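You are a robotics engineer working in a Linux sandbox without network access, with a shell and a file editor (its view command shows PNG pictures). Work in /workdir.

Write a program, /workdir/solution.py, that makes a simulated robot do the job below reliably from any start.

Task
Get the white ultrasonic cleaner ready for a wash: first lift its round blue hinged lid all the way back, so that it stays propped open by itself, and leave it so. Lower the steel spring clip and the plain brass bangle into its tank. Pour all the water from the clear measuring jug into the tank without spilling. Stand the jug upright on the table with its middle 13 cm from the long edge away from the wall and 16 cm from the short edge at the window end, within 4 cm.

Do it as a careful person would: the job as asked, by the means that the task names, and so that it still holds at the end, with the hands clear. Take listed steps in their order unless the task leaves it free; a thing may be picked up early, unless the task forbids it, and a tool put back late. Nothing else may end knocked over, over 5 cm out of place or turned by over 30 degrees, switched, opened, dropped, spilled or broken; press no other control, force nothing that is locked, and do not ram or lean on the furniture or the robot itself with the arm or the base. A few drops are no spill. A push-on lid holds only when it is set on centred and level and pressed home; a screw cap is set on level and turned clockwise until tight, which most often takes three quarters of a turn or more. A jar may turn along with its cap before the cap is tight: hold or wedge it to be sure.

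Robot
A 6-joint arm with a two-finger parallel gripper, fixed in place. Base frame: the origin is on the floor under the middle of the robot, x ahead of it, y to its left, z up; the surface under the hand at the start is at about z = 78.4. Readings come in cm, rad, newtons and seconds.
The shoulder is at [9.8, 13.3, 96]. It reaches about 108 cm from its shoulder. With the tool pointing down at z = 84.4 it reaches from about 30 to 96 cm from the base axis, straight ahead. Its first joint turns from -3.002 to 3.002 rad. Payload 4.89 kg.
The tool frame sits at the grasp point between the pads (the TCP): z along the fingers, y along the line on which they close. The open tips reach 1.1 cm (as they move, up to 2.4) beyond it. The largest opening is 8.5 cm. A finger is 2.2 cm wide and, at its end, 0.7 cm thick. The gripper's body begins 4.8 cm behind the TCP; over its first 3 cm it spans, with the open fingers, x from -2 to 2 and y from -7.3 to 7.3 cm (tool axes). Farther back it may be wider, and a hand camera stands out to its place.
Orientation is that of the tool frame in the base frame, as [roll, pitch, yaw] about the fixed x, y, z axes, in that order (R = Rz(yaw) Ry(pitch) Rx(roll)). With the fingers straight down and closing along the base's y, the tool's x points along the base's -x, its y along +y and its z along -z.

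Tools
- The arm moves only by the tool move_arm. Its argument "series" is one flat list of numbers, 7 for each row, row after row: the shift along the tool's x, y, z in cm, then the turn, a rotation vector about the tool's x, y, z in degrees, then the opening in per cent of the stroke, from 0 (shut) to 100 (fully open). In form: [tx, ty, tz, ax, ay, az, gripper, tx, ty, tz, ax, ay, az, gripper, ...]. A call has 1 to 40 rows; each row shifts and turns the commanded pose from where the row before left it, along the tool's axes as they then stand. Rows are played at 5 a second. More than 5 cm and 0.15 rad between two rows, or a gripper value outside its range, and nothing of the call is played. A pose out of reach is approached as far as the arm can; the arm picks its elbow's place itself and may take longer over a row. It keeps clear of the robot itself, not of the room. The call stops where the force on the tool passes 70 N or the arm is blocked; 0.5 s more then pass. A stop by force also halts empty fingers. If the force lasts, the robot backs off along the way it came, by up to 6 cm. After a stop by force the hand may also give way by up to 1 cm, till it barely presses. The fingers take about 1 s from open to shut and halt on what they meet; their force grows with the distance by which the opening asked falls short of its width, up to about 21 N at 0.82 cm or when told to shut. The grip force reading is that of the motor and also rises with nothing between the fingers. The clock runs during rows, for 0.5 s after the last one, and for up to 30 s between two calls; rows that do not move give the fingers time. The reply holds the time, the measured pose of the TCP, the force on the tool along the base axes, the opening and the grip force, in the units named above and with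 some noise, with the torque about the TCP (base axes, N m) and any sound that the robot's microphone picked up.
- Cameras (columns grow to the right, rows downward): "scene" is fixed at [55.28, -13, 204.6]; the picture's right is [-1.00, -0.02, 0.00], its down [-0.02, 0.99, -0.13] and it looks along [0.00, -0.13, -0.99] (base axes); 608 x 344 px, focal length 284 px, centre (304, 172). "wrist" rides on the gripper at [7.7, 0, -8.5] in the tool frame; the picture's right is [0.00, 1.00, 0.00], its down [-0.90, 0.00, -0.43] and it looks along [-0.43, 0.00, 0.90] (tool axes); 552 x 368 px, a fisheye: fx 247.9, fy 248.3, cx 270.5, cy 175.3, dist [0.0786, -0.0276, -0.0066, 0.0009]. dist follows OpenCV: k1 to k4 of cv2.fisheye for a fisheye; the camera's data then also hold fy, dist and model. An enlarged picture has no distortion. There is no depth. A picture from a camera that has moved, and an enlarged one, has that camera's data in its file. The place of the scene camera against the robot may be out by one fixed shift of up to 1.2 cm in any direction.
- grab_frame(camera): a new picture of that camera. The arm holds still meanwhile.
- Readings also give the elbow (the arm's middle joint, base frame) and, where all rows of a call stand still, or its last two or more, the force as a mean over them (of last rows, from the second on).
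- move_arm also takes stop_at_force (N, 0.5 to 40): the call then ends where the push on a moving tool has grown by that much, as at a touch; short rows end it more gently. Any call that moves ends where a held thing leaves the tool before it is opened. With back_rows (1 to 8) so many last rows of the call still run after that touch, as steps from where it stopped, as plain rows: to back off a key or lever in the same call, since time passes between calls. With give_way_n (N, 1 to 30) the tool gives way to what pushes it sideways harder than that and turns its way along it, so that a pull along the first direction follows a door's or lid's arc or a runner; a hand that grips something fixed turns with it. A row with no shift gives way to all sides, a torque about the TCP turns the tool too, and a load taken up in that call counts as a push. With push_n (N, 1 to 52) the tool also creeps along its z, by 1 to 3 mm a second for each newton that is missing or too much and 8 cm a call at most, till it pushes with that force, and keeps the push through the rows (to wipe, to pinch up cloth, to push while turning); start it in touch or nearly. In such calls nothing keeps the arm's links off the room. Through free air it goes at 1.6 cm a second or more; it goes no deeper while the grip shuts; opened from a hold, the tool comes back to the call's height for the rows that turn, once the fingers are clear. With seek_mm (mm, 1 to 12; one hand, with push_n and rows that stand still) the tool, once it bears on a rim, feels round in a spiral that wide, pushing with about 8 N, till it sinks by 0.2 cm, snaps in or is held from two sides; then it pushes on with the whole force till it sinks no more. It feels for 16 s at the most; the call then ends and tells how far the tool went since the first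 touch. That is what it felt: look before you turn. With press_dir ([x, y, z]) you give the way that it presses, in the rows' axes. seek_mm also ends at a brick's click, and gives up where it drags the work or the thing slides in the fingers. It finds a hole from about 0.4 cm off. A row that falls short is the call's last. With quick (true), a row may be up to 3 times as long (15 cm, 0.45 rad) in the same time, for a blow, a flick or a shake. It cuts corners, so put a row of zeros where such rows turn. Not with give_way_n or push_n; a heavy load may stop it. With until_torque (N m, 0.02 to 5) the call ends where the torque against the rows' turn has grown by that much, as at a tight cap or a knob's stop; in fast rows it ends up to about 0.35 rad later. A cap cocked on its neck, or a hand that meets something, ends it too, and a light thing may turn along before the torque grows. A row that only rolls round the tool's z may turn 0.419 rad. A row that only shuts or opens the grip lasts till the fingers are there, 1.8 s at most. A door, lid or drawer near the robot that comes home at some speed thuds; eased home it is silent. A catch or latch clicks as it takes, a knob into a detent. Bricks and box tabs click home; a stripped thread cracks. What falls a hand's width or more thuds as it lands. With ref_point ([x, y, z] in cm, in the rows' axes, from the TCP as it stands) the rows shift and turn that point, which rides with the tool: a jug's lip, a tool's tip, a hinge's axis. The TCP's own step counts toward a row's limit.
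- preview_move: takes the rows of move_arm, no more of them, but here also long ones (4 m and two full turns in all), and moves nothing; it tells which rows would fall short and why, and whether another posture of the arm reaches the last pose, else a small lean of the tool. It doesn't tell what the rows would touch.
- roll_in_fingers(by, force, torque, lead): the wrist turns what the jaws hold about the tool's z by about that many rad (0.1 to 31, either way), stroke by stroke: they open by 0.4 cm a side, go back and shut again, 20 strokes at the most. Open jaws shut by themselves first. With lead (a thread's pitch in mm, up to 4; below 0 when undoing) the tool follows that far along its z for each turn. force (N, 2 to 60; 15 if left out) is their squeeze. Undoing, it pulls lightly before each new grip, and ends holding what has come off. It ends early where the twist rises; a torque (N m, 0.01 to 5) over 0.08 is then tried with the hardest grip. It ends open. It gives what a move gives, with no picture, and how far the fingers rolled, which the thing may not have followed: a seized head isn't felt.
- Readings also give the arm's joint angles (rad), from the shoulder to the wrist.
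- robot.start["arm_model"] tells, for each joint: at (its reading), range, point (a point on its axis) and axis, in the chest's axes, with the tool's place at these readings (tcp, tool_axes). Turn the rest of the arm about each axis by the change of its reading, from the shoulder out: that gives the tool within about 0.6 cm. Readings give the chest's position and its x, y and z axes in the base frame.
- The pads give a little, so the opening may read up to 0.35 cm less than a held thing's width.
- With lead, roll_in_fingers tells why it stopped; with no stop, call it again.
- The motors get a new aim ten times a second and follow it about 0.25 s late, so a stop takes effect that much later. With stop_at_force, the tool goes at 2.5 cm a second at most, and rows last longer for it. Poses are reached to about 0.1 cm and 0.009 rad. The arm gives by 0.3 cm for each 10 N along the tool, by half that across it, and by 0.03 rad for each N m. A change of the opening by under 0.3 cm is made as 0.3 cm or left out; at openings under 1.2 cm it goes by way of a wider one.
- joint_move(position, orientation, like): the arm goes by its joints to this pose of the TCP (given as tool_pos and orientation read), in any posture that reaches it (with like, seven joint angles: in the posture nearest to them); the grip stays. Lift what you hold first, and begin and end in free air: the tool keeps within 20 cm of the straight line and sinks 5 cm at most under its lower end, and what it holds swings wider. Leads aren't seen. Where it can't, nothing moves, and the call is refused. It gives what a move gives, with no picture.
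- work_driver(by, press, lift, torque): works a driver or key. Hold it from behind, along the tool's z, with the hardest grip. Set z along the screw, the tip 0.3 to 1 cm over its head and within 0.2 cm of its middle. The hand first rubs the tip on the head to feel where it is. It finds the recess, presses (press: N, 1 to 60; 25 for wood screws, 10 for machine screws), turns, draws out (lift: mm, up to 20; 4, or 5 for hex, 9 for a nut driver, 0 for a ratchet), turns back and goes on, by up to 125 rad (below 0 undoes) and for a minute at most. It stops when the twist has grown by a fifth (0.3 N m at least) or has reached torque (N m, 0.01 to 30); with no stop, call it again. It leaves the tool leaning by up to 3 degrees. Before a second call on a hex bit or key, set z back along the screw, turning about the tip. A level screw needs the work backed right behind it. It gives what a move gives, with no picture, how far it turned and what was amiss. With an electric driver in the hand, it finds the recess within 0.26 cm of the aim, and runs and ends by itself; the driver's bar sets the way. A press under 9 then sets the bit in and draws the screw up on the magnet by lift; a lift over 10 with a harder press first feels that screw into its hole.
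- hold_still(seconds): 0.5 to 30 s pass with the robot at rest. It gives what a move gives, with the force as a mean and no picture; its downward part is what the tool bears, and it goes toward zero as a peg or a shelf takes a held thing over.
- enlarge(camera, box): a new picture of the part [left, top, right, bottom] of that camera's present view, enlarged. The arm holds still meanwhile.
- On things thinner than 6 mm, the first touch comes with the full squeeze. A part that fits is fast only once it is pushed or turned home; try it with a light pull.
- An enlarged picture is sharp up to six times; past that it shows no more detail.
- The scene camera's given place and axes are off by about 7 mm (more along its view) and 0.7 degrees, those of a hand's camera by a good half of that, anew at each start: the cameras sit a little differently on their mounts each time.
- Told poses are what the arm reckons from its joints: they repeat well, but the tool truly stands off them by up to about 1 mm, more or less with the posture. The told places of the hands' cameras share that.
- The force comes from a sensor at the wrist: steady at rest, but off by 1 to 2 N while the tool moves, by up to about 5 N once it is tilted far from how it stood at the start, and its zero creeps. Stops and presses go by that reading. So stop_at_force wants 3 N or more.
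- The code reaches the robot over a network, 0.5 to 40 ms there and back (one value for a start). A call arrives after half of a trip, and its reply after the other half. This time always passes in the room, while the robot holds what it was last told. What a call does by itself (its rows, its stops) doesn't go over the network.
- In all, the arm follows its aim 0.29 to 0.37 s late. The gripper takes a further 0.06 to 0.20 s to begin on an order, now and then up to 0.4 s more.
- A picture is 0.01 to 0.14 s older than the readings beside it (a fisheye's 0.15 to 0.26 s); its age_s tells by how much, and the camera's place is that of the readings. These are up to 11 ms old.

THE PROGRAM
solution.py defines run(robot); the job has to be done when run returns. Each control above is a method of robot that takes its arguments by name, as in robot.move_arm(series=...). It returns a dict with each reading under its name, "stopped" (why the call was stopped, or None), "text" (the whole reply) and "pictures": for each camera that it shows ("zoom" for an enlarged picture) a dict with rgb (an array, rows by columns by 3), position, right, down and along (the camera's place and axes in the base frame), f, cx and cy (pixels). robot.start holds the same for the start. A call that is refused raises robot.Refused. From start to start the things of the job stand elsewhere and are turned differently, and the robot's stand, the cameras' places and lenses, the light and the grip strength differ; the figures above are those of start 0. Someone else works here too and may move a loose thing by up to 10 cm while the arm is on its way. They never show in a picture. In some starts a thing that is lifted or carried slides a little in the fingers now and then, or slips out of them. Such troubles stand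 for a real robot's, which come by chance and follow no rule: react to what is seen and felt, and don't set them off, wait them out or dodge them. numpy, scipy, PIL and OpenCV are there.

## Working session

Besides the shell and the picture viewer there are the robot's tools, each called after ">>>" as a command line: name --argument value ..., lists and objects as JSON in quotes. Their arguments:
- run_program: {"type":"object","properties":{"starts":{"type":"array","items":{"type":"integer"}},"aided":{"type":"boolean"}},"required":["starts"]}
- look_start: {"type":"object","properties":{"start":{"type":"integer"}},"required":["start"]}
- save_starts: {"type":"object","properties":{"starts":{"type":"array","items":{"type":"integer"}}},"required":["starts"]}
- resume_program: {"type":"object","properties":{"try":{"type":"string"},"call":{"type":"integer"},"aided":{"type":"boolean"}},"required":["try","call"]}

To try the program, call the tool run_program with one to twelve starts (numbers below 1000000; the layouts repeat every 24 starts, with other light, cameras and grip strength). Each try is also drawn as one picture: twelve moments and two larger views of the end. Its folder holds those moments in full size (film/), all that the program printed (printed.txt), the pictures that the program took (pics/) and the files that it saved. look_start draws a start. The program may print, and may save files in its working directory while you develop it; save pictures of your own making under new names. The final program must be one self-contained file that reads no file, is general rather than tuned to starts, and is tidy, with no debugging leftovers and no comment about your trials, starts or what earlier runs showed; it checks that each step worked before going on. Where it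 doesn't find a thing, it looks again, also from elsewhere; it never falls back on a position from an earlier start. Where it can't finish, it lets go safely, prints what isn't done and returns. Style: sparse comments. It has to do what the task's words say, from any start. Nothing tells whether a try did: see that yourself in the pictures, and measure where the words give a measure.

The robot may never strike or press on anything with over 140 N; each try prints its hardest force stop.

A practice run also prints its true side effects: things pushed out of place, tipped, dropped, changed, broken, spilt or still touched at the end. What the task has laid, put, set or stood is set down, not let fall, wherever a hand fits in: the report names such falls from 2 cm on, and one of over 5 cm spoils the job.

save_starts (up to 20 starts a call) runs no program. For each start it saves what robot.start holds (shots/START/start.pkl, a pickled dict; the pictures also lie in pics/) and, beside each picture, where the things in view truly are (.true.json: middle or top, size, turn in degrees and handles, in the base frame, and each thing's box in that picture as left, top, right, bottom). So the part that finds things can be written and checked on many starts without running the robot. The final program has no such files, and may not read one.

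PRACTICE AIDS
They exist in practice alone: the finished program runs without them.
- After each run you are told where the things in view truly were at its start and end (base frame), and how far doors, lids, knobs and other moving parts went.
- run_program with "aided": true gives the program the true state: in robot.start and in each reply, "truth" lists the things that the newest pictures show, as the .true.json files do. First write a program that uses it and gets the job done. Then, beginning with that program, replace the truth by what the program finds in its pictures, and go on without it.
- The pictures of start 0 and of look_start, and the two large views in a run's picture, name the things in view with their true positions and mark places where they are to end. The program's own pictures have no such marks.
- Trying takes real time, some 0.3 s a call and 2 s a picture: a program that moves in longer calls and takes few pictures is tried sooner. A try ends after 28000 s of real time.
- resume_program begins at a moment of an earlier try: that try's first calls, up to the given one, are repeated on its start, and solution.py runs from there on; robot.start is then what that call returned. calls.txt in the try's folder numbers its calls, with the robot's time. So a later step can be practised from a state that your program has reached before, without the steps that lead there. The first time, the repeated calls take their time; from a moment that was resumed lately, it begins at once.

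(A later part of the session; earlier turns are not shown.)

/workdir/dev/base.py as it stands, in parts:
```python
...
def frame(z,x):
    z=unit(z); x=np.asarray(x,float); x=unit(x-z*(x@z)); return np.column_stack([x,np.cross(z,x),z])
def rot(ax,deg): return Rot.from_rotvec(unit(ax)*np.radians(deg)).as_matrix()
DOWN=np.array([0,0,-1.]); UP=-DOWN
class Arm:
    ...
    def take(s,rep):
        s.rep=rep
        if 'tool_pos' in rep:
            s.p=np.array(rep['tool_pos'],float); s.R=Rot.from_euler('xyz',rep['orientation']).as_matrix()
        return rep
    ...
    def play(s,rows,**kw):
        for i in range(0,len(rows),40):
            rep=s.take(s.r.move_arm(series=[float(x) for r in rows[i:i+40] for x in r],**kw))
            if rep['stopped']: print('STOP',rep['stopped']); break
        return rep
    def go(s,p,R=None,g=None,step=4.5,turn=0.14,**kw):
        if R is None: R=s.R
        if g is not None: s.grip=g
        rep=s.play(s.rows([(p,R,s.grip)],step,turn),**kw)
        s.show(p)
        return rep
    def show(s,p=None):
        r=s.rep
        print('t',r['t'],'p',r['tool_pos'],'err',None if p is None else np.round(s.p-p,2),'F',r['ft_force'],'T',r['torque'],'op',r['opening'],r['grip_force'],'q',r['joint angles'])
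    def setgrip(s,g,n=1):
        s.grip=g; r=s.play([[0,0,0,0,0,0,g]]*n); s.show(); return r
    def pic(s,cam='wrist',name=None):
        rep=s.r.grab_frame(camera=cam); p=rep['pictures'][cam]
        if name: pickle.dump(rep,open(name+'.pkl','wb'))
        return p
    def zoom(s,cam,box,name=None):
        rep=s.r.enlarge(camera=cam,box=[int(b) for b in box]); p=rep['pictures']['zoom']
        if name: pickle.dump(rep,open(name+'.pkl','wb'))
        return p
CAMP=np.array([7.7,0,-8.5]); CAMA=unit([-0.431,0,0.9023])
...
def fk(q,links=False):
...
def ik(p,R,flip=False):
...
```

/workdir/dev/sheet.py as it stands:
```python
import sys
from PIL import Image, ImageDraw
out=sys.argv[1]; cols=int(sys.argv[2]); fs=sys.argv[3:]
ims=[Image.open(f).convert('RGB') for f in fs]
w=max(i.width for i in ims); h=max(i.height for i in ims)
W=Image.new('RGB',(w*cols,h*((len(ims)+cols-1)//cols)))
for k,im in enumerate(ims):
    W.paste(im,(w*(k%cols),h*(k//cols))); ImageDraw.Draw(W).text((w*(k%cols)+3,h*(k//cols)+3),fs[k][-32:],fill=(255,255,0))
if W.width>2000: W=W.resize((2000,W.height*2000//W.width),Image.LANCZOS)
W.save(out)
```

View /workdir/pics/a.png

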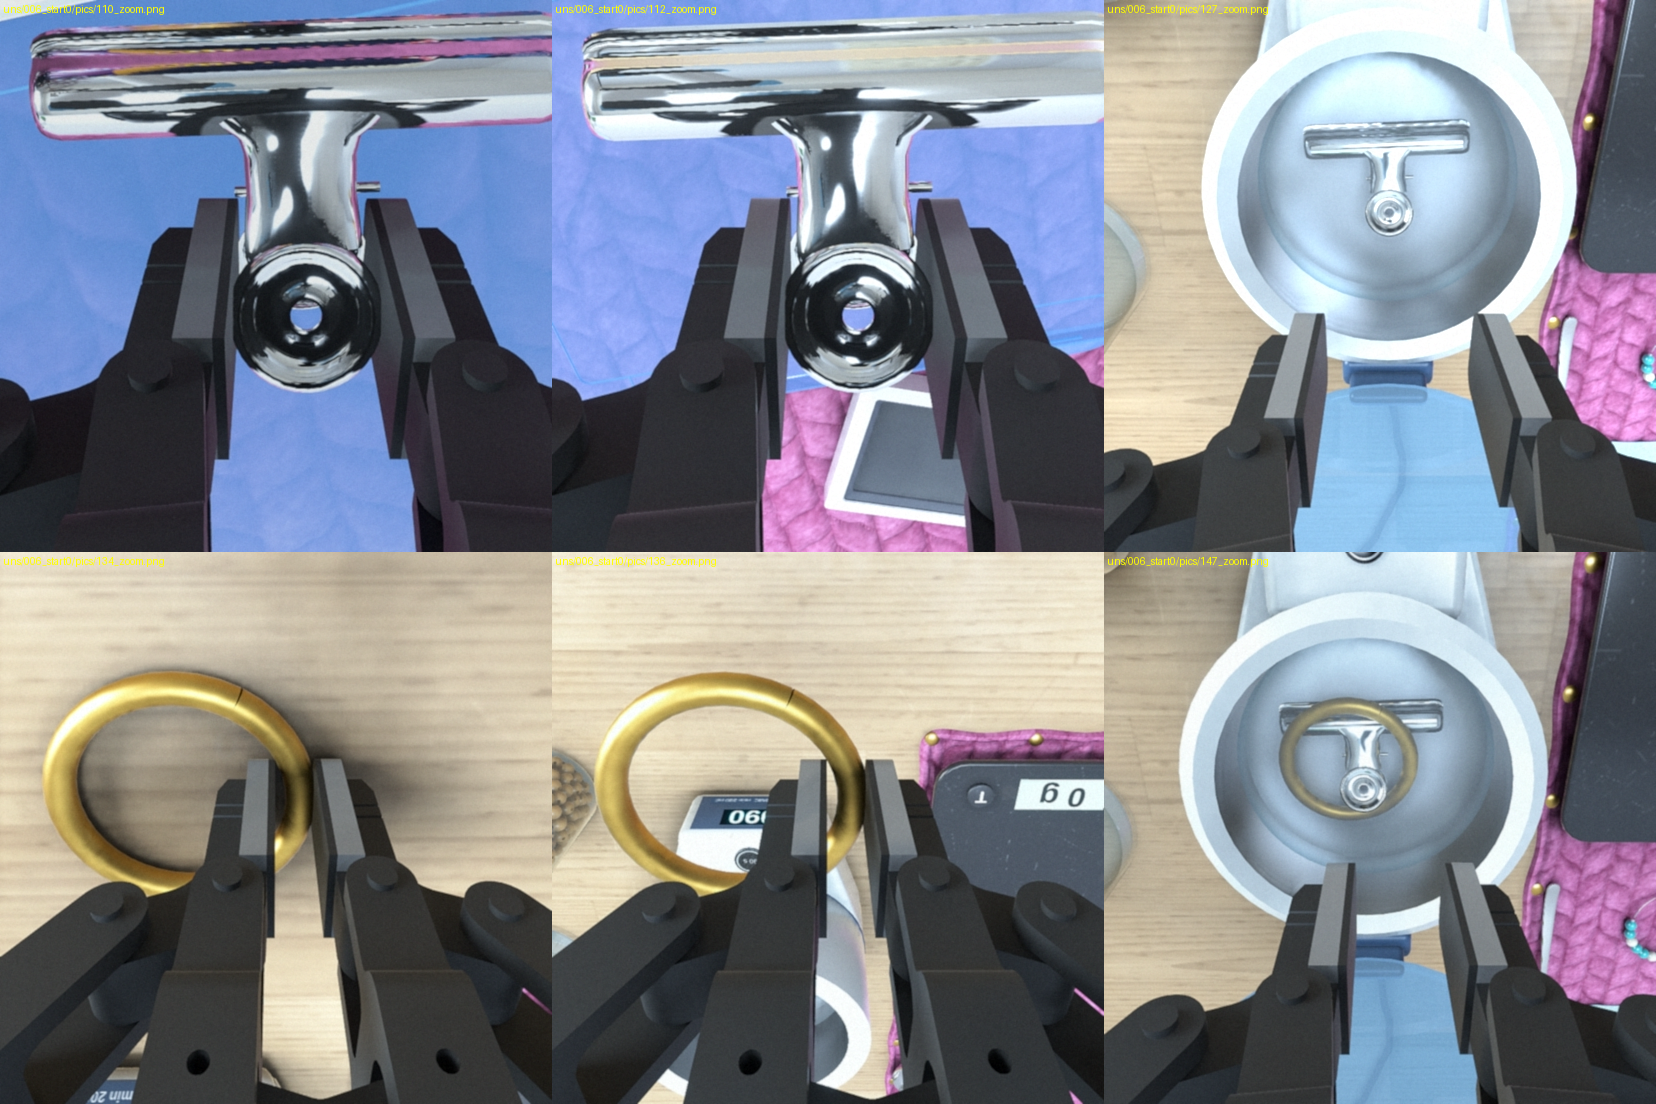

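```bash
cd /workdir; cat >> dev/base.py <<'E'
def az(d): return np.array([np.cos(np.radians(d)),np.sin(np.radians(d)),0])
def tr(robot,name,cam='scene'):
    t=[t for t in robot.grab_frame(camera=cam)['truth'] if t['name']==name]
    print('   TRUTH',name,[{k:v for k,v in x.items() if k in('centre','yaw','tilt','foot_top_z','handles')} for x in t])
    return t[0] if t else None
def jug_grasp(phi,beta,flip,depth=2.0):
    """tool pose in the jug frame (origin: rim centre, x: spout)"""
    n=az(phi); t=np.cross(UP,n); cone=np.radians(3.5)
    z=DOWN*np.cos(cone)-n*np.sin(cone); y=np.cross(z,t)
    z=rot(y,beta)@z
    x=np.cross(y,z)*flip
    return n*(5.9-depth*np.tan(cone))+DOWN*depth,frame(z,x)
def pour_pose(G,tank,d,th,lip_back,lip_z):
    Rj=rot(np.cross(UP,az(d)),th)@rot(UP,d)
    lip=np.array([tank[0],tank[1],lip_z])-az(d)*lip_back
    return lip+Rj@(G[0]-[7.7,0,0]),Rj@G[1]
E
cat > dev/t4.py <<'E'
exec(open('/workdir/dev/base.py').read())
np.set_printoptions(precision=2,suppress=True,linewidth=200)
for phi,beta,d in [(90,0,90),(90,30,90),(90,-30,90),(90,30,75),(90,30,105),(140,0,90),(-90,30,-90),(-90,-30,-90),(-140,0,-90)]:
    G=jug_grasp(phi,beta,1)
    if G[1][0,0]>0: G=jug_grasp(phi,beta,-1)
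    print(phi,beta,d,G[1][:,2],G[1][:,0])
    for th in (0,30,60,90,105):
        p,R=pour_pose(G,[63,-24],d,th,2.5,max(92,104-th*0.2)); q=ik(p,R)
        print('   ',th,p,q,None if q is None else [l for l in fk(q,True)[2][1:]])
E
python3 dev/t4.py
```

```text
90 0 90 [-0.   -0.06 -1.  ] [-1.  0.  0.]
    0 [ 57.22 -34.2  102.  ] [-0.83  0.27  1.59  1.9   1.53 -2.4 ] [array([ 39.12, -35.93, 125.74]), array([ 48.97, -26.85, 125.74]), array([ 55.74, -34.2 , 126.15])]
    30 [ 57.22 -34.17 100.12] [-0.67  0.23  1.88  2.5   1.93 -2.33] [array([ 40.19, -26.91, 117.22]), array([ 48.48, -16.37, 117.22]), array([ 55.74, -22.09, 121.04])]
    60 [ 57.22 -32.08  97.67] [-0.49  0.45  2.05  3.24  2.4  -2.43] [array([ 42.97, -19.56, 102.98]), array([ 49.23,  -7.72, 102.98]), array([ 55.74, -11.16, 109.75])]
    90 [ 57.22 -28.5   99.7 ] [-0.36  0.82  1.87  4.26  2.72 -3.14] [array([ 51.04, -16.89,  89.7 ]), array([55.74, -4.35, 89.7 ]), array([55.74, -4.35, 99.7 ])]
    105 [ 57.22 -26.44  99.96] [-0.33  0.97  1.68  4.82  2.67  2.57] [array([ 56.71, -17.63,  85.47]), array([61.11, -4.97, 85.47]), array([55.74, -3.11, 93.7 ])]
90 30 90 [-0.5  -0.05 -0.86] [-0.87  0.03  0.5 ]
    0 [ 57.22 -34.2  102.  ] [-0.66  0.21  1.84  2.44  1.94 -2.29] [array([ 40.38, -26.93, 119.17]), array([ 48.65, -16.38, 119.17]), array([ 55.94, -22.1 , 122.92])]
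    30 [ 57.22 -34.17 100.12] [-0.52  0.41  2.02  3.19  2.38 -2.43] [array([ 43.  , -21.25, 105.27]), array([ 49.68,  -9.63, 105.27]), array([ 55.94, -13.23, 112.18])]
    60 [ 57.22 -32.08  97.67] [-0.43  0.87  1.84  4.29  2.66 -3.11] [array([ 50.43, -20.13,  87.65]), array([55.96, -7.92, 87.65]), array([55.94, -7.92, 97.65])]
    90 [ 57.22 -28.5   99.7 ] [-0.42  1.09  1.55 -1.18  2.45  2.38] [array([ 57.62, -23.  ,  81.35]), array([ 63.08, -10.76,  81.35]), array([55.94, -7.58, 87.6 ])]
    105 [ 57.22 -26.44  99.96] [-0.45  1.17  1.47 -0.97  2.23  2.24] [array([ 58.12, -25.32,  78.36]), array([ 63.98, -13.27,  78.36]), array([55.94, -9.36, 82.85])]
90 -30 90 [ 0.5  -0.05 -0.86] [-0.87 -0.03 -0.5 ]
    0 [ 57.22 -34.2  102.  ] [-0.95  0.46  1.29  1.34  1.23 -2.6 ] [array([ 39.71, -46.7 , 126.89]), array([ 50.57, -38.86, 126.89]), array([ 55.94, -46.3 , 122.92])]
    30 [ 57.22 -34.17 100.12] [-0.82  0.29  1.62  1.94  1.53 -2.42] [array([ 39.32, -35.96, 123.93]), array([ 49.15, -26.86, 123.93]), array([ 55.94, -34.19, 124.28])]
    60 [ 57.22 -32.08  97.67] [-0.63  0.25  1.92  2.55  1.95 -2.32] [array([ 40.51, -25.31, 114.97]), array([ 48.43, -14.51, 114.97]), array([ 55.94, -20.02, 118.61])]
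    90 [ 57.22 -28.5   99.7 ] [-0.42  0.38  2.06  3.12  2.45 -2.38] [array([ 43.36, -16.64, 105.55]), array([ 48.81,  -4.4 , 105.55]), array([ 55.94,  -7.58, 111.8 ])]
    105 [ 57.22 -26.44  99.96] [-0.33  0.56  2.05  3.57  2.68 -2.59] [array([ 46.09, -13.87,  98.07]), array([50.47, -1.21, 98.07]), array([ 55.94,  -3.1 , 106.23])]
90 30 75 [-0.5  -0.05 -0.86] [-0.87  0.03  0.5 ]
    0 [ 54.78 -32.36 102.  ] [-0.63  0.19  1.84  2.29  2.03 -1.98] [array([ 40.97, -25.48, 120.36]), array([ 48.86, -14.65, 120.36]), array([ 56.68, -20.34, 122.92])]
    30 [ 54.79 -32.33 100.12] [-0.47  0.38  1.97  2.78  2.56 -2.01] [array([ 44.81, -19.63, 108.01]), array([ 50.86,  -7.67, 108.01]), array([ 58.97, -11.77, 112.18])]
    60 [ 55.33 -30.31  97.67] [-0.37  0.92  1.71  4.2   2.98 -3.12] [array([ 55.56, -19.15,  87.65]), array([60.39, -6.66, 87.65]), array([60.35, -6.64, 97.65])]
    90 [ 56.25 -26.85  99.7 ] [-0.36  1.1   1.35 -0.96  2.6   1.89] [array([ 64.69, -22.26,  84.91]), array([69.44, -9.73, 84.91]), array([60.43, -6.31, 87.6 ])]
    105 [ 56.79 -24.86  99.96] [-0.4   1.18  1.32 -0.85  2.34  1.84] [array([ 63.84, -24.18,  80.82]), array([ 69.  , -11.81,  80.82]), array([59.97, -8.04, 82.85])]
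90 30 105 [-0.5  -0.05 -0.86] [-0.87  0.03  0.5 ]
    0 [ 60.06 -35.35 102.  ] [-0.7   0.24  1.83  2.54  1.82 -2.57] [array([ 40.26, -28.57, 118.39]), array([ 48.84, -18.28, 118.39]), array([ 55.69, -23.99, 122.92])]
    30 [ 60.05 -35.32 100.12] [-0.59  0.43  2.04  3.41  2.13 -2.71] [array([ 41.07, -23.32, 104.1 ]), array([ 48.49, -12.16, 104.1 ]), array([ 53.4 , -15.42, 112.18])]
    60 [ 59.51 -33.3   97.67] [-0.51  0.84  1.95  4.36  2.32 -3.11] [array([ 45.51, -22.  ,  87.65]), array([ 52.03, -10.3 ,  87.65]), array([ 52.02, -10.29,  97.65])]
    90 [ 58.58 -29.84  99.7 ] [-0.5   1.07  1.71 -1.27  2.2   2.71] [array([ 50.89, -24.69,  79.74]), array([ 57.35, -12.94,  79.74]), array([51.93, -9.97, 87.6 ])]
    105 [ 58.05 -27.85  99.96] [-0.53  1.16  1.59 -1.04  2.05  2.58] [array([ 52.47, -27.27,  76.79]), array([ 59.25, -15.71,  76.79]), array([ 52.4 , -11.69,  82.85])]
140 0 90 [ 0.05 -0.04 -1.  ] [-0.64 -0.77 -0.  ]
    0 [ 59.29 -38.63 102.  ] [-0.85  0.39  1.41  1.79  1.51  2.98] [array([ 41.66, -41.01, 126.25]), array([ 51.77, -32.21, 126.25]), array([ 58.34, -39.76, 126.15])]
    30 [ 59.29 -38.   102.33] [-0.7   0.29  1.71  2.35  1.9   3.07] [array([ 42.51, -31.04, 120.36]), array([ 51.19, -20.83, 120.36]), array([ 58.34, -26.9 , 123.82])]
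    60 [ 59.29 -34.3  101.5 ] [-0.51  0.4   1.94  3.02  2.37  3.01] [array([ 45.06, -21.87, 108.2 ]), array([ 51.61, -10.17, 108.2 ]), array([ 58.34, -13.94, 114.56])]
    90 [ 59.29 -28.5  104.13] [-0.34  0.72  1.84  4.    2.76  2.39] [array([ 52.68, -16.56,  95.34]), array([57.16, -3.93, 95.34]), array([ 58.34,  -4.35, 105.26])]
    105 [ 59.29 -25.29 104.23] [-0.29  0.9   1.62  4.68  2.75  1.7 ] [array([ 59.84, -16.1 ,  90.77]), array([63.68, -3.27, 90.77]), array([58.34, -1.67, 99.07])]
-90 30 -90 [ 0.5   0.05 -0.86] [-0.87  0.03 -0.5 ]
    0 [ 57.22 -13.8  102.  ] [-0.31  0.08  1.96  2.27  2.05  1.23] [array([ 42.62, -11.55, 120.66]), array([ 46.65,   1.23, 120.66]), array([ 55.94,  -1.7 , 122.92])]
    30 [ 57.22 -13.83 100.12] [-0.53  0.09  1.86  2.    1.54  1.07] [array([ 40.54, -20.3 , 123.82]), array([ 47.33,  -8.75, 123.82]), array([ 55.94, -13.81, 124.28])]
    60 [ 57.22 -15.92  97.67] [-0.75  0.24  1.73  1.64  1.16  0.8 ] [array([ 39.91, -31.4 , 121.88]), array([ 49.01, -21.56, 121.88]), array([ 55.94, -27.98, 118.61])]
    90 [ 57.22 -19.5   99.7 ] [-0.89  0.49  1.44  1.02  0.95  0.43] [array([ 41.65, -44.06, 119.67]), array([ 52.07, -35.63, 119.67]), array([ 55.94, -40.42, 111.8 ])]
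    105 [ 57.22 -21.56  99.96] [-0.93  0.66  1.28  0.7   0.91  0.23] [array([ 43.22, -50.23, 115.67]), array([ 53.98, -42.25, 115.67]), array([ 55.94, -44.9 , 106.23])]
-90 -30 -90 [-0.5   0.05 -0.86] [-0.87 -0.03  0.5 ]
    0 [ 57.22 -13.8  102.  ] [-0.72  0.18  1.69  1.55  1.15  0.77] [array([ 39.98, -29.74, 126.09]), array([ 48.81, -19.66, 126.09]), array([ 55.94, -25.9 , 122.92])]
    30 [ 57.22 -13.83 100.12] [-0.83  0.41  1.56  1.09  0.9   0.41] [array([ 41.75, -39.11, 119.89]), array([ 51.64, -30.07, 119.89]), array([ 55.94, -34.77, 112.18])]
    60 [ 57.22 -15.92  97.67] [-0.89  0.74  1.35  0.52  0.83 -0.03] [array([ 45.56, -48.56, 107.65]), array([ 55.95, -40.09, 107.65]), array([ 55.94, -40.08,  97.65])]
    90 [ 57.22 -19.5   99.7 ] [-0.89  1.04  1.13 -0.07  0.95 -0.43] [array([ 49.4 , -53.64,  95.47]), array([ 59.82, -45.21,  95.47]), array([ 55.94, -40.42,  87.6 ])]
    105 [ 57.22 -21.56  99.96] [-0.87  1.16  1.07 -0.28  1.05 -0.58] [array([ 50.91, -53.48,  88.68]), array([ 61.17, -44.86,  88.68]), array([ 55.94, -38.64,  82.85])]
-140 0 -90 [ 0.05  0.04 -1.  ] [-0.64  0.77 -0.  ]
    0 [ 59.29  -9.37 102.  ] [-0.41  0.1   1.8   1.96  1.6   2.03] [array([ 43.82, -16.52, 125.61]), array([ 49.19,  -4.24, 125.61]), array([ 58.34,  -8.24, 126.15])]
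    30 [ 59.29 -10.   102.33] [-0.62  0.18  1.69  1.61  1.16  1.78] [array([ 42.67, -26.34, 126.38]), array([ 50.49, -15.46, 126.38]), array([ 58.34, -21.1 , 123.82])]
    60 [ 59.29 -13.7  101.5 ] [-0.79  0.42  1.49  1.1   0.9   1.38] [array([ 43.97, -38.57, 121.83]), array([ 53.52, -29.17, 121.83]), array([ 58.34, -34.06, 114.56])]
    90 [ 59.29 -19.5  104.13] [-0.89  0.75  1.13  0.37  0.85  0.91] [array([ 47.51, -51.57, 115.24]), array([ 57.95, -43.17, 115.24]), array([ 58.34, -43.65, 105.26])]
    105 [ 59.29 -22.71 104.23] [-0.92  0.93  0.96  0.05  0.9   0.71] [array([ 49.35, -56.64, 108.69]), array([ 60.  , -48.5 , 108.69]), array([ 58.34, -46.33,  99.07])]
```

```bash
cd /workdir; cat > dev/e4.py <<'E'
PHI,BETA,D=90,-30,90
def run(robot):
    a=Arm(robot); a.grip=45
    J=np.array([70.1,-44.9,92.5]); Rj=rot(UP,117)
    G=jug_grasp(PHI,BETA,1)
    if G[1][0,0]>0: G=jug_grasp(PHI,BETA,-1)
    p,R=J+Rj@G[0],Rj@G[1]
    a.go(p+[0,0,14],R); a.go(p+[0,0,6],R); a.pic(); a.go(p,R,step=0.5,stop_at_force=4); a.pic()
    f0=a.take(robot.hold_still(seconds=1)); print(f0['text'])
    a.setgrip(0); a.pic(); tr(robot,'water jug')
    a.go(p+[0,0,3],R,step=0.5); print(a.take(robot.hold_still(seconds=1))['text']); tr(robot,'water jug'); a.pic()
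    a.go(p+[0,0,13],R,step=2); tr(robot,'water jug')
    a.go(*pour_pose(G,[63,-24],D,0,5,105),step=2,turn=0.06); tr(robot,'water jug')
    for th in range(10,116,10):
        rows=a.rows([(*pour_pose(G,[63,-24],D,t,np.interp(t,[0,55],[5,2.5]),np.interp(t,[0,30,55,75],[105,100,94.5,91.5])),0) for t in np.linspace(th-10,th,6 if th<60 else 16)[1:]])
        a.play(rows); r=a.take(robot.hold_still(seconds=0.5)); print(th,end=' '); a.show(); t=tr(robot,'water jug','wrist'); 
        if th>50: a.zoom('scene',[240,120,340,220])
        if r['text'].count('\n')>12: print(r['text'])
    rows=a.rows([(*pour_pose(G,[63,-24],D,t,np.interp(t,[0,55],[5,2.5]),np.interp(t,[0,30,55,75],[105,100,94.5,91.5])),0) for t in np.arange(105,-1,-5)])
    a.play(rows); a.take(robot.hold_still(seconds=1)); a.show(); tr(robot,'water jug')
    Rj=rot(UP,90); J=np.array([33,-49,92.5])
    a.go(J+Rj@G[0]+[0,0,12],Rj@G[1],step=3); a.go(J+Rj@G[0]+[0,0,2],Rj@G[1],step=3)
    a.go(J+Rj@G[0]+[0,0,-1],Rj@G[1],step=0.3,stop_at_force=4); a.setgrip(40); a.go(a.p+[0,0,10]); tr(robot,'water jug')
E
cat dev/base.py dev/e4.py > solution.py
```

```text
(no output)
```

>>> resume_program --try "runs/006_start0" --call 128 --aided true

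```text
start 0: the program ran to its end; ended at 204 s after 65 calls; force stops 0; side effects: none; picture: runs/007_start0/film.png
truly, at the start (base frame, cm): lid of the ultrasonic cleaner middle [62.9, -24.0, 89.0], turned to -0.0 degrees (shut 0.0, open 102.0); ultrasonic cleaner middle [61.6, -24.0, 83.3], turned -90.0 degrees; brass bangle middle [39.5, -21.9, 78.4], turned 150.0 degrees; water jug middle [70.5, -45.7, 85.2], turned -63.0 degrees; work table middle [62.5, 25.0, 39.0], turned -90.0 degrees
truly, at the end (base frame, cm): lid of the ultrasonic cleaner middle [72.9, -23.9, 97.2], turned to 102.0 degrees (shut 0.0, open 102.0); ultrasonic cleaner middle [61.7, -23.9, 83.3], turned -90.0 degrees; water jug middle [32.8, -50.4, 85.2], turned -95.0 degrees; work table middle [62.5, 25.0, 39.0], turned -90.0 degrees; lid middle [51.5, -48.5, 87.4], turned -90.0 degrees; lid middle [51.5, -39.0, 87.4], turned -90.0 degrees; jar of turquoise glass beads middle [51.5, -48.5, 82.9], turned -90.0 degrees; jar of wooden beads middle [51.5, -39.0, 82.9], turned -90.0 degrees; weighing cup middle [51.5, -58.0, 81.8], turned -90.0 degrees; start key of the ultrasonic cleaner middle [53.4, -24.0, 83.1], slid to -0.0 (shut 0.0, open 0.2)
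truly, parts that move: lid of the ultrasonic cleaner turns from 0 (shut) to 102 (open) degrees: -0 at the start, -0 to 102 on the way, 102 at the end; bead scale tare button slides from 0 (shut) to 2 (open) mm: -0 at the start, -0 to -0 on the way, -0 at the end; start key of the ultrasonic cleaner slides from 0 (shut) to 2 (open) mm: -0 at the start, -0 to -0 on the way, -0 at the end; jaw of the spring clip turns from 0 (shut) to 32 (open) degrees: -0 at the start, -0 to -0 on the way, -0 at the end; desk lamp switch slides from 0 (shut) to 2 (open) mm: -0 at the start, -0 to -0 on the way, -0 at the end
2.3] T [-0.1, 0.11, 0.03] op 0.77 21.0 q [-0.485, 0.314, 0.0, 2.039, 2.92, 2.285, -2.328]
   TRUTH water jug [{'centre': [62.6, -35.1, 99.2], 'yaw': -118.0, 'tilt': 79, 'foot_top_z': [88.8, 109.6], 'handles': [[61.8, -35.9, 107.2]]}]
90 t 175.3 p [57.33, -28.45, 99.16] err None F [0.1, 1.8, -1.4] T [-0.06, 0.08, 0.06] op 0.77 20.7 q [-0.419, 0.386, 0.0, 2.065, 3.119, 2.443, -2.372]
   TRUTH water jug [{'centre': [62.7, -33.6, 100.5], 'yaw': -166.0, 'tilt': 89, 'foot_top_z': [91.1, 109.8], 'handles': [[62.0, -33.0, 108.5]]}]
100 t 180.0 p [57.21, -27.07, 99.32] err None F [0.0, 2.2, -1.8] T [-0.11, 0.05, 0.08] op 0.77 20.7 q [-0.358, 0.506, 0.0, 2.072, 3.421, 2.606, -2.503]
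   TRUTH water jug [{'centre': [62.6, -31.9, 101.6], 'yaw': 121.0, 'tilt': 99, 'foot_top_z': [91.3, 111.8], 'handles': [[61.9, -29.9, 109.3]]}]
110 t 184.7 p [57.33, -25.7, 99.4] err None F [-0.1, 2.1, -2.1] T [-0.12, 0.04, 0.1] op 0.77 20.5 q [-0.309, 0.661, 0.0, 2.011, 3.789, 2.74, -2.742]
   TRUTH water jug [{'centre': [62.7, -30.0, 102.5], 'yaw': 106.0, 'tilt': 109, 'foot_top_z': [91.4, 113.5], 'handles': [[62.0, -26.7, 109.8]]}]
t 191.4 p [57.23, -36.69, 102.96] err None F [0.6, -1.2, -1.9] T [0.16, 0.13, 0.01] op 0.73 21.0 q [-0.969, 0.503, 0.0, 1.206, 1.293, 1.234, -2.628]
   TRUTH water jug [{'centre': [62.6, -37.9, 97.8], 'yaw': -96.0, 'tilt': 1, 'foot_top_z': [90.3, 105.3], 'handles': [[61.9, -46.0, 98.3]]}]
t 194.5 p [27.43, -49.07, 102.55] err [ 0.21 -0.07  0.05] F [0.7, -1.0, -2.1] T [0.17, 0.14, 0.02] op 0.73 20.7 q [-1.457, 0.384, 0.0, 1.367, 1.23, 1.473, -3.063]
t 195.7 p [27.43, -49.04, 98.33] err [ 0.21 -0.04  5.83] F [-0.1, -1.1, -1.2] T [0.11, 0.05, -0.03] op 0.73 20.6 q [-1.459, 0.403, 0.0, 1.449, 1.335, 1.47, -3.06]
STOP stopped in row 29: the force on the tool changed by as much as was asked; the commanded pose now lies on the row's line, as far along as the tool got
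t 201.9 p [27.48, -49.08, 90.64] err [ 0.26 -0.08  1.14] F [0.2, -1.5, -2.1] T [0.22, 0.08, -0.01] op 0.73 20.3 q [-1.459, 0.471, 0.0, 1.56, 1.511, 1.47, -3.06]
t 203.2 p [27.48, -49.08, 90.65] err None F [-0.2, -1.3, -0.5] T [0.18, -0.06, -0.05] op 3.41 0.0 q [-1.459, 0.471, 0.0, 1.559, 1.511, 1.47, -3.06]
t 204.4 p [27.47, -49.1, 100.64] err [-0.01 -0.02 -0.01] F [0.5, -0.9, -0.5] T [0.15, 0.03, 0.0] op 3.41 0.1 q [-1.459, 0.391, 0.0, 1.407, 1.281, 1.47, -3.058]
   TRUTH water jug [{'centre': [32.8, -50.4, 85.2], 'yaw': -95.0, 'tilt': 0, 'foot_top_z': [78.0, 92.5], 'handles': [[32.1, -58.4, 86.0]]}]
```

```bash
cd /workdir; grep -vE "^(joint|elbow|chest|orient|tool_pos|t:|grip_f|open)" runs/007_start0/printed.txt | head -44| cut -c1-150; python3 dev/sheet.py pics/a.png 3 $(ls runs/007_start0/pics/*zoom*.png | tail -6) $(ls runs/007_start0/pics/*wrist*.png | tail -15 | awk 'NR%2==1||NR==12');  ls runs/007_start0/pics/*.png | tail -22
```

```text
t 128.4 p [64.17, -45.96, 104.86] err [-0.78  1.56  0.36] F [0.7, -0.8, -0.4] T [0.11, 0.07, -0.01] op 3.87 0.0 q [-0.908, 1.124, 0.0, 0.019, 0.668, 1
t 129.6 p [64.94, -47.46, 96.51] err [-0.01  0.06  0.01] F [0.2, -1.5, 0.0] T [0.16, 0.0, -0.04] op 3.87 0.2 q [-0.904, 1.124, 0.0, 0.243, 0.855, 1.42
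t 132.9 p [64.95, -47.56, 90.44] err [-0.   -0.04 -0.06] F [0.4, -0.6, 0.1] T [0.05, 0.02, -0.02] op 3.87 0.1 q [-0.904, 1.079, 0.0, 0.49, 1.063, 1.42
ft_force: [0.2, -0.9, -0.2]
mean force: [0.35, -0.77, -0.12]
torque: [0.11, 0.01, -0.03]
t 135.8 p [64.99, -47.56, 90.48] err None F [0.8, -0.5, -0.2] T [0.06, 0.02, 0.0] op 0.77 20.5 q [-0.904, 1.077, 0.0, 0.49, 1.065, 1.424, -3.004]
   TRUTH water jug [{'centre': [70.5, -46.3, 85.3], 'yaw': -69.0, 'tilt': 1, 'foot_top_z': [77.9, 92.6], 'handles': [[73.4, -53.8, 85.9]]}]
t 137.9 p [64.87, -47.53, 93.53] err [-0.08 -0.01  0.03] F [0.1, -1.0, -3.0] T [0.08, 0.14, -0.06] op 0.77 20.5 q [-0.908, 1.08, 0.0, 0.408, 0.981, 1.
ft_force: [0.1, -0.9, -3.4]
mean force: [0.17, -0.91, -3.3]
torque: [0.09, 0.14, -0.07]
   TRUTH water jug [{'centre': [70.4, -46.3, 88.3], 'yaw': -69.0, 'tilt': 1, 'foot_top_z': [80.9, 95.8], 'handles': [[73.2, -53.8, 88.9]]}]
t 140.9 p [64.86, -47.46, 98.95] err [-0.09  0.06 -4.55] F [0.5, -0.9, -3.0] T [0.08, 0.18, -0.03] op 0.77 21.1 q [-0.908, 1.194, 0.0, 0.037, 0.726, 1
   TRUTH water jug [{'centre': [70.3, -46.2, 93.8], 'yaw': -69.0, 'tilt': 1, 'foot_top_z': [86.4, 101.2], 'handles': [[73.2, -53.7, 94.4]]}]
t 143.2 p [57.14, -36.76, 102.92] err [-0.08 -0.06 -0.08] F [0.6, -1.8, -2.8] T [0.24, 0.18, 0.01] op 0.77 20.5 q [-0.967, 0.504, 0.0, 1.201, 1.29, 1.
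   TRUTH water jug [{'centre': [62.5, -38.0, 97.7], 'yaw': -95.0, 'tilt': 1, 'foot_top_z': [90.3, 105.1], 'handles': [[61.8, -46.0, 98.3]]}]
10 t 145.8 p [57.24, -36.46, 102.76] err None F [0.4, -1.1, -2.7] T [0.17, 0.17, 0.0] op 0.77 21.2 q [-0.932, 0.419, 0.0, 1.326, 1.497, 1.319, -2.557]
   TRUTH water jug [{'centre': [62.7, -38.6, 97.9], 'yaw': -96.0, 'tilt': 9, 'foot_top_z': [89.2, 106.6], 'handles': [[61.8, -46.4, 99.9]]}]
20 t 148.5 p [57.21, -36.01, 102.39] err None F [0.6, -0.2, -2.8] T [0.08, 0.21, 0.01] op 0.77 21.1 q [-0.888, 0.351, 0.0, 1.443, 1.689, 1.422, -2.492
   TRUTH water jug [{'centre': [62.6, -39.0, 98.0], 'yaw': -96.0, 'tilt': 19, 'foot_top_z': [88.1, 107.8], 'handles': [[61.8, -46.3, 101.3]]}]
30 t 151.2 p [57.25, -35.35, 102.08] err None F [0.2, 0.0, -2.6] T [0.08, 0.14, 0.01] op 0.77 20.4 q [-0.836, 0.286, 0.0, 1.566, 1.888, 1.531, -2.436]
   TRUTH water jug [{'centre': [62.6, -39.0, 98.3], 'yaw': -97.0, 'tilt': 29, 'foot_top_z': [87.4, 109.1], 'handles': [[61.8, -45.7, 102.8]]}]
40 t 153.9 p [57.24, -34.29, 101.25] err None F [0.6, 0.0, -2.5] T [0.13, 0.22, 0.01] op 0.77 20.7 q [-0.773, 0.243, 0.0, 1.686, 2.087, 1.658, -2.386]
   TRUTH water jug [{'centre': [62.6, -38.6, 98.1], 'yaw': -97.0, 'tilt': 39, 'foot_top_z': [86.7, 109.6], 'handles': [[61.8, -44.4, 103.7]]}]
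50 t 156.6 p [57.22, -33.22, 100.2] err None F [0.4, 0.8, -2.6] T [0.03, 0.18, 0.02] op 0.77 21.1 q [-0.707, 0.222, 0.0, 1.805, 2.299, 1.796, -2.347]
   TRUTH water jug [{'centre': [62.6, -38.0, 97.9], 'yaw': -99.0, 'tilt': 49, 'foot_top_z': [86.2, 109.6], 'handles': [[61.8, -42.7, 104.4]]}]
60 t 161.2 p [57.14, -32.08, 99.44] err None F [0.4, 1.1, -2.5] T [0.02, 0.18, 0.03] op 0.77 20.8 q [-0.635, 0.222, 0.0, 1.908, 2.506, 1.948, -2.327]
   TRUTH water jug [{'centre': [62.6, -37.1, 98.0], 'yaw': -101.0, 'tilt': 59, 'foot_top_z': [86.4, 109.7], 'handles': [[61.8, -40.6, 105.2]]}]
70 t 165.9 p [57.22, -31.02, 98.78] err None F [0.0, 1.5, -2.7] T [-0.02, 0.13, 0.07] op 0.73 20.1 q [-0.56, 0.258, 0.0, 1.979, 2.7, 2.115, -2.313]
   TRUTH water jug [{'centre': [62.6, -36.3, 98.2], 'yaw': -104.0, 'tilt': 69, 'foot_top_z': [87.1, 109.4], 'handles': [[61.8, -38.5, 106.0]]}]
80 t 170.6 p [57.21, -29.84, 98.73] err None F [0.2, 1.7, -2.3] T [-0.1, 0.11, 0.03] op 0.77 21.0 q [-0.485, 0.314, 0.0, 2.039, 2.92, 2.285, -2.328]
   TRUTH water jug [{'centre': [62.6, -35.1, 99.2], 'yaw': -118.0, 'tilt': 79, 'foot_top_z': [88.8, 109.6], 'handles': [[61.8, -35.9, 107.2]]}]
90 t 175.3 p [57.33, -28.45, 99.16] err None F [0.1, 1.8, -1.4] T [-0.06, 0.08, 0.06] op 0.77 20.7 q [-0.419, 0.386, 0.0, 2.065, 3.119, 2.443, -2.372]
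   TRUTH water jug [{'centre': [62.7, -33.6, 100.5], 'yaw': -166.0, 'tilt': 89, 'foot_top_z': [91.1, 109.8], 'handles': [[62.0, -33.0, 108.5]]}]
100 t 180.0 p [57.21, -27.07, 99.32] err None F [0.0, 2.2, -1.8] T [-0.11, 0.05, 0.08] op 0.77 20.7 q [-0.358, 0.506, 0.0, 2.072, 3.421, 2.606, -2.503
   TRUTH water jug [{'centre': [62.6, -31.9, 101.6], 'yaw': 121.0, 'tilt': 99, 'foot_top_z': [91.3, 111.8], 'handles': [[61.9, -29.9, 109.3]]}]
110 t 184.7 p [57.33, -25.7, 99.4] err None F [-0.1, 2.1, -2.1] T [-0.12, 0.04, 0.1] op 0.77 20.5 q [-0.309, 0.661, 0.0, 2.011, 3.789, 2.74, -2.742]
   TRUTH water jug [{'centre': [62.7, -30.0, 102.5], 'yaw': 106.0, 'tilt': 109, 'foot_top_z': [91.4, 113.5], 'handles': [[62.0, -26.7, 109.8]]}]
t 191.4 p [57.23, -36.69, 102.96] err None F [0.6, -1.2, -1.9] T [0.16, 0.13, 0.01] op 0.73 21.0 q [-0.969, 0.503, 0.0, 1.206, 1.293, 1.234, -2.628]
   TRUTH water jug [{'centre': [62.6, -37.9, 97.8], 'yaw': -96.0, 'tilt': 1, 'foot_top_z': [90.3, 105.3], 'handles': [[61.9, -46.0, 98.3]]}]
t 194.5 p [27.43, -49.07, 102.55] err [ 0.21 -0.07  0.05] F [0.7, -1.0, -2.1] T [0.17, 0.14, 0.02] op 0.73 20.7 q [-1.457, 0.384, 0.0, 1.367, 1.23, 1.
t 195.7 p [27.43, -49.04, 98.33] err [ 0.21 -0.04  5.83] F [-0.1, -1.1, -1.2] T [0.11, 0.05, -0.03] op 0.73 20.6 q [-1.459, 0.403, 0.0, 1.449, 1.335, 
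STOP stopped in row 29: the force on the tool changed by as much as was asked; the commanded pose now lies on the row's line, as far along as the tool
runs/007_start0/pics/164_wrist.png
runs/007_start0/pics/166_scene.png
runs/007_start0/pics/168_scene.png
runs/007_start0/pics/171_wrist.png
runs/007_start0/pics/174_wrist.png
runs/007_start0/pics/178_wrist.png
runs/007_start0/pics/181_wrist.png
runs/007_start0/pics/184_wrist.png
runs/007_start0/pics/188_wrist.png
runs/007_start0/pics/189_zoom.png
runs/007_start0/pics/192_wrist.png
runs/007_start0/pics/193_zoom.png
runs/007_start0/pics/197_wrist.png
runs/007_start0/pics/198_zoom.png
runs/007_start0/pics/201_wrist.png
runs/007_start0/pics/202_zoom.png
runs/007_start0/pics/206_wrist.png
runs/007_start0/pics/207_zoom.png
runs/007_start0/pics/210_wrist.png
runs/007_start0/pics/211_zoom.png
runs/007_start0/pics/215_scene.png
runs/007_start0/pics/222_scene.png
```

View /workdir/pics/a.png

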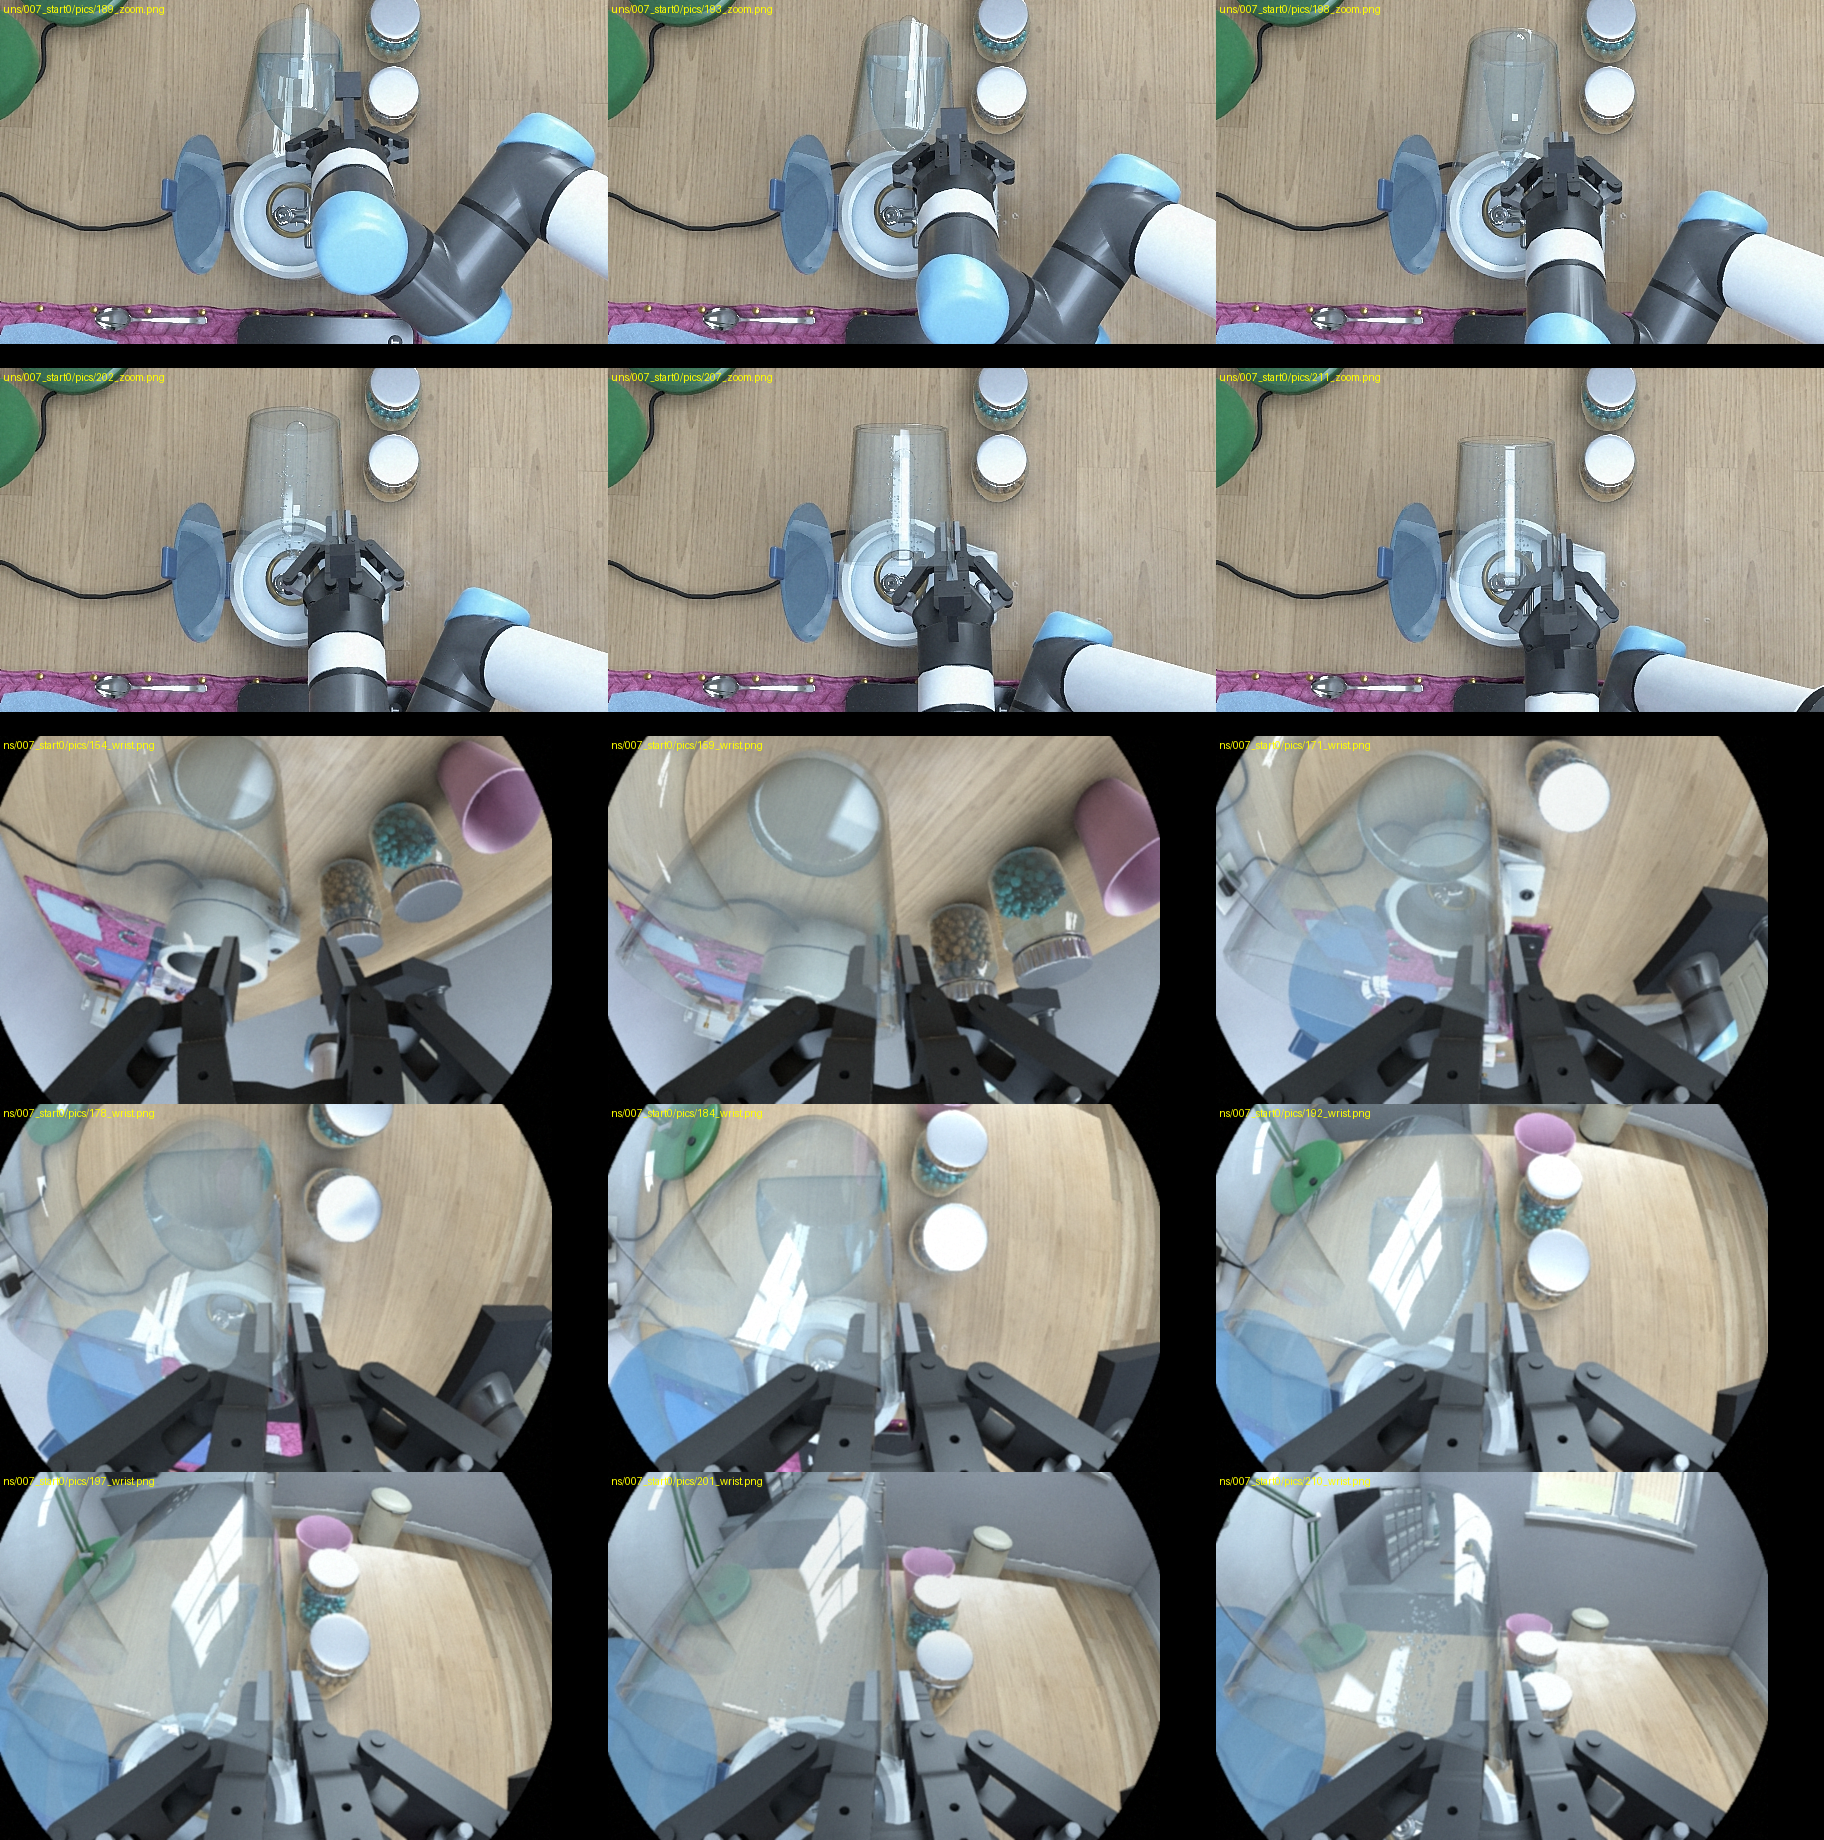

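```bash
cd /workdir; cat > dev/e5.py <<'E'
def run(robot):
    a=Arm(robot)
    T={t['name']:t for t in robot.start['truth']}
    u=az(T['work table']['yaw']+90); v=np.cross(UP,u); ang=T['work table']['yaw']+90
    def shot(t,h,yaw,half,name,lean=0):
        R=frame(DOWN,-az(ang+yaw)); R=rot(np.cross(az(ang+yaw),UP),lean)@R
        p=np.array(t)-R@CAMA*h-R@CAMP
        print(name,ik(p,R))
        a.go(p,R); robot.hold_still(seconds=0.5)
        c=dict(robot.start['pictures']['wrist']); Rm=a.R@frame(CAMA,[1,0,0]); 
        s=half/h*248
        a.zoom('wrist',[270.5-s,175-s,270.5+s,175+s],name)
    L=T['lid of the ultrasonic cleaner']['centre']
    for k,(h,yaw) in enumerate([(25,0),(34,0),(25,80),(25,160),(32,160),(30,80),(25,-70)]): shot(L,h,yaw,12,f'lid{k}')
    a.go(np.array(L)+[0,0,22]-u*12,frame(DOWN,-u))
    B=T['brass bangle']['centre']
    for k,(h,yaw) in enumerate([(30,0),(30,90)]): shot(B,h,yaw,7,f'ban{k}')
    a.go(np.array(L)+[0,0,22]-u*12,frame(DOWN,-u))
    J=np.array(T['water jug']['centre'])+[0,0,2]
    for k,(h,yaw,lean) in enumerate([(32,-35,0),(32,0,10),(32,-70,10),(32,-35,-12)]): shot(J,h,yaw,13,f'jug{k}',lean)
    a.go(np.array(L)+[0,0,22]-u*12,frame(DOWN,-u))
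    C=np.array(T['work table']['centre'])+13*u+1.3*v; C[2]=79.5
    for k,(h,yaw,lean) in enumerate([(22,0,0),(22,0,-20),(22,80,0),(22,-70,0),(22,150,0)]): shot(C,h,yaw,6,f'clip{k}',lean)
E
cat dev/base.py dev/e5.py > solution.py
```

```text
(no output)
```

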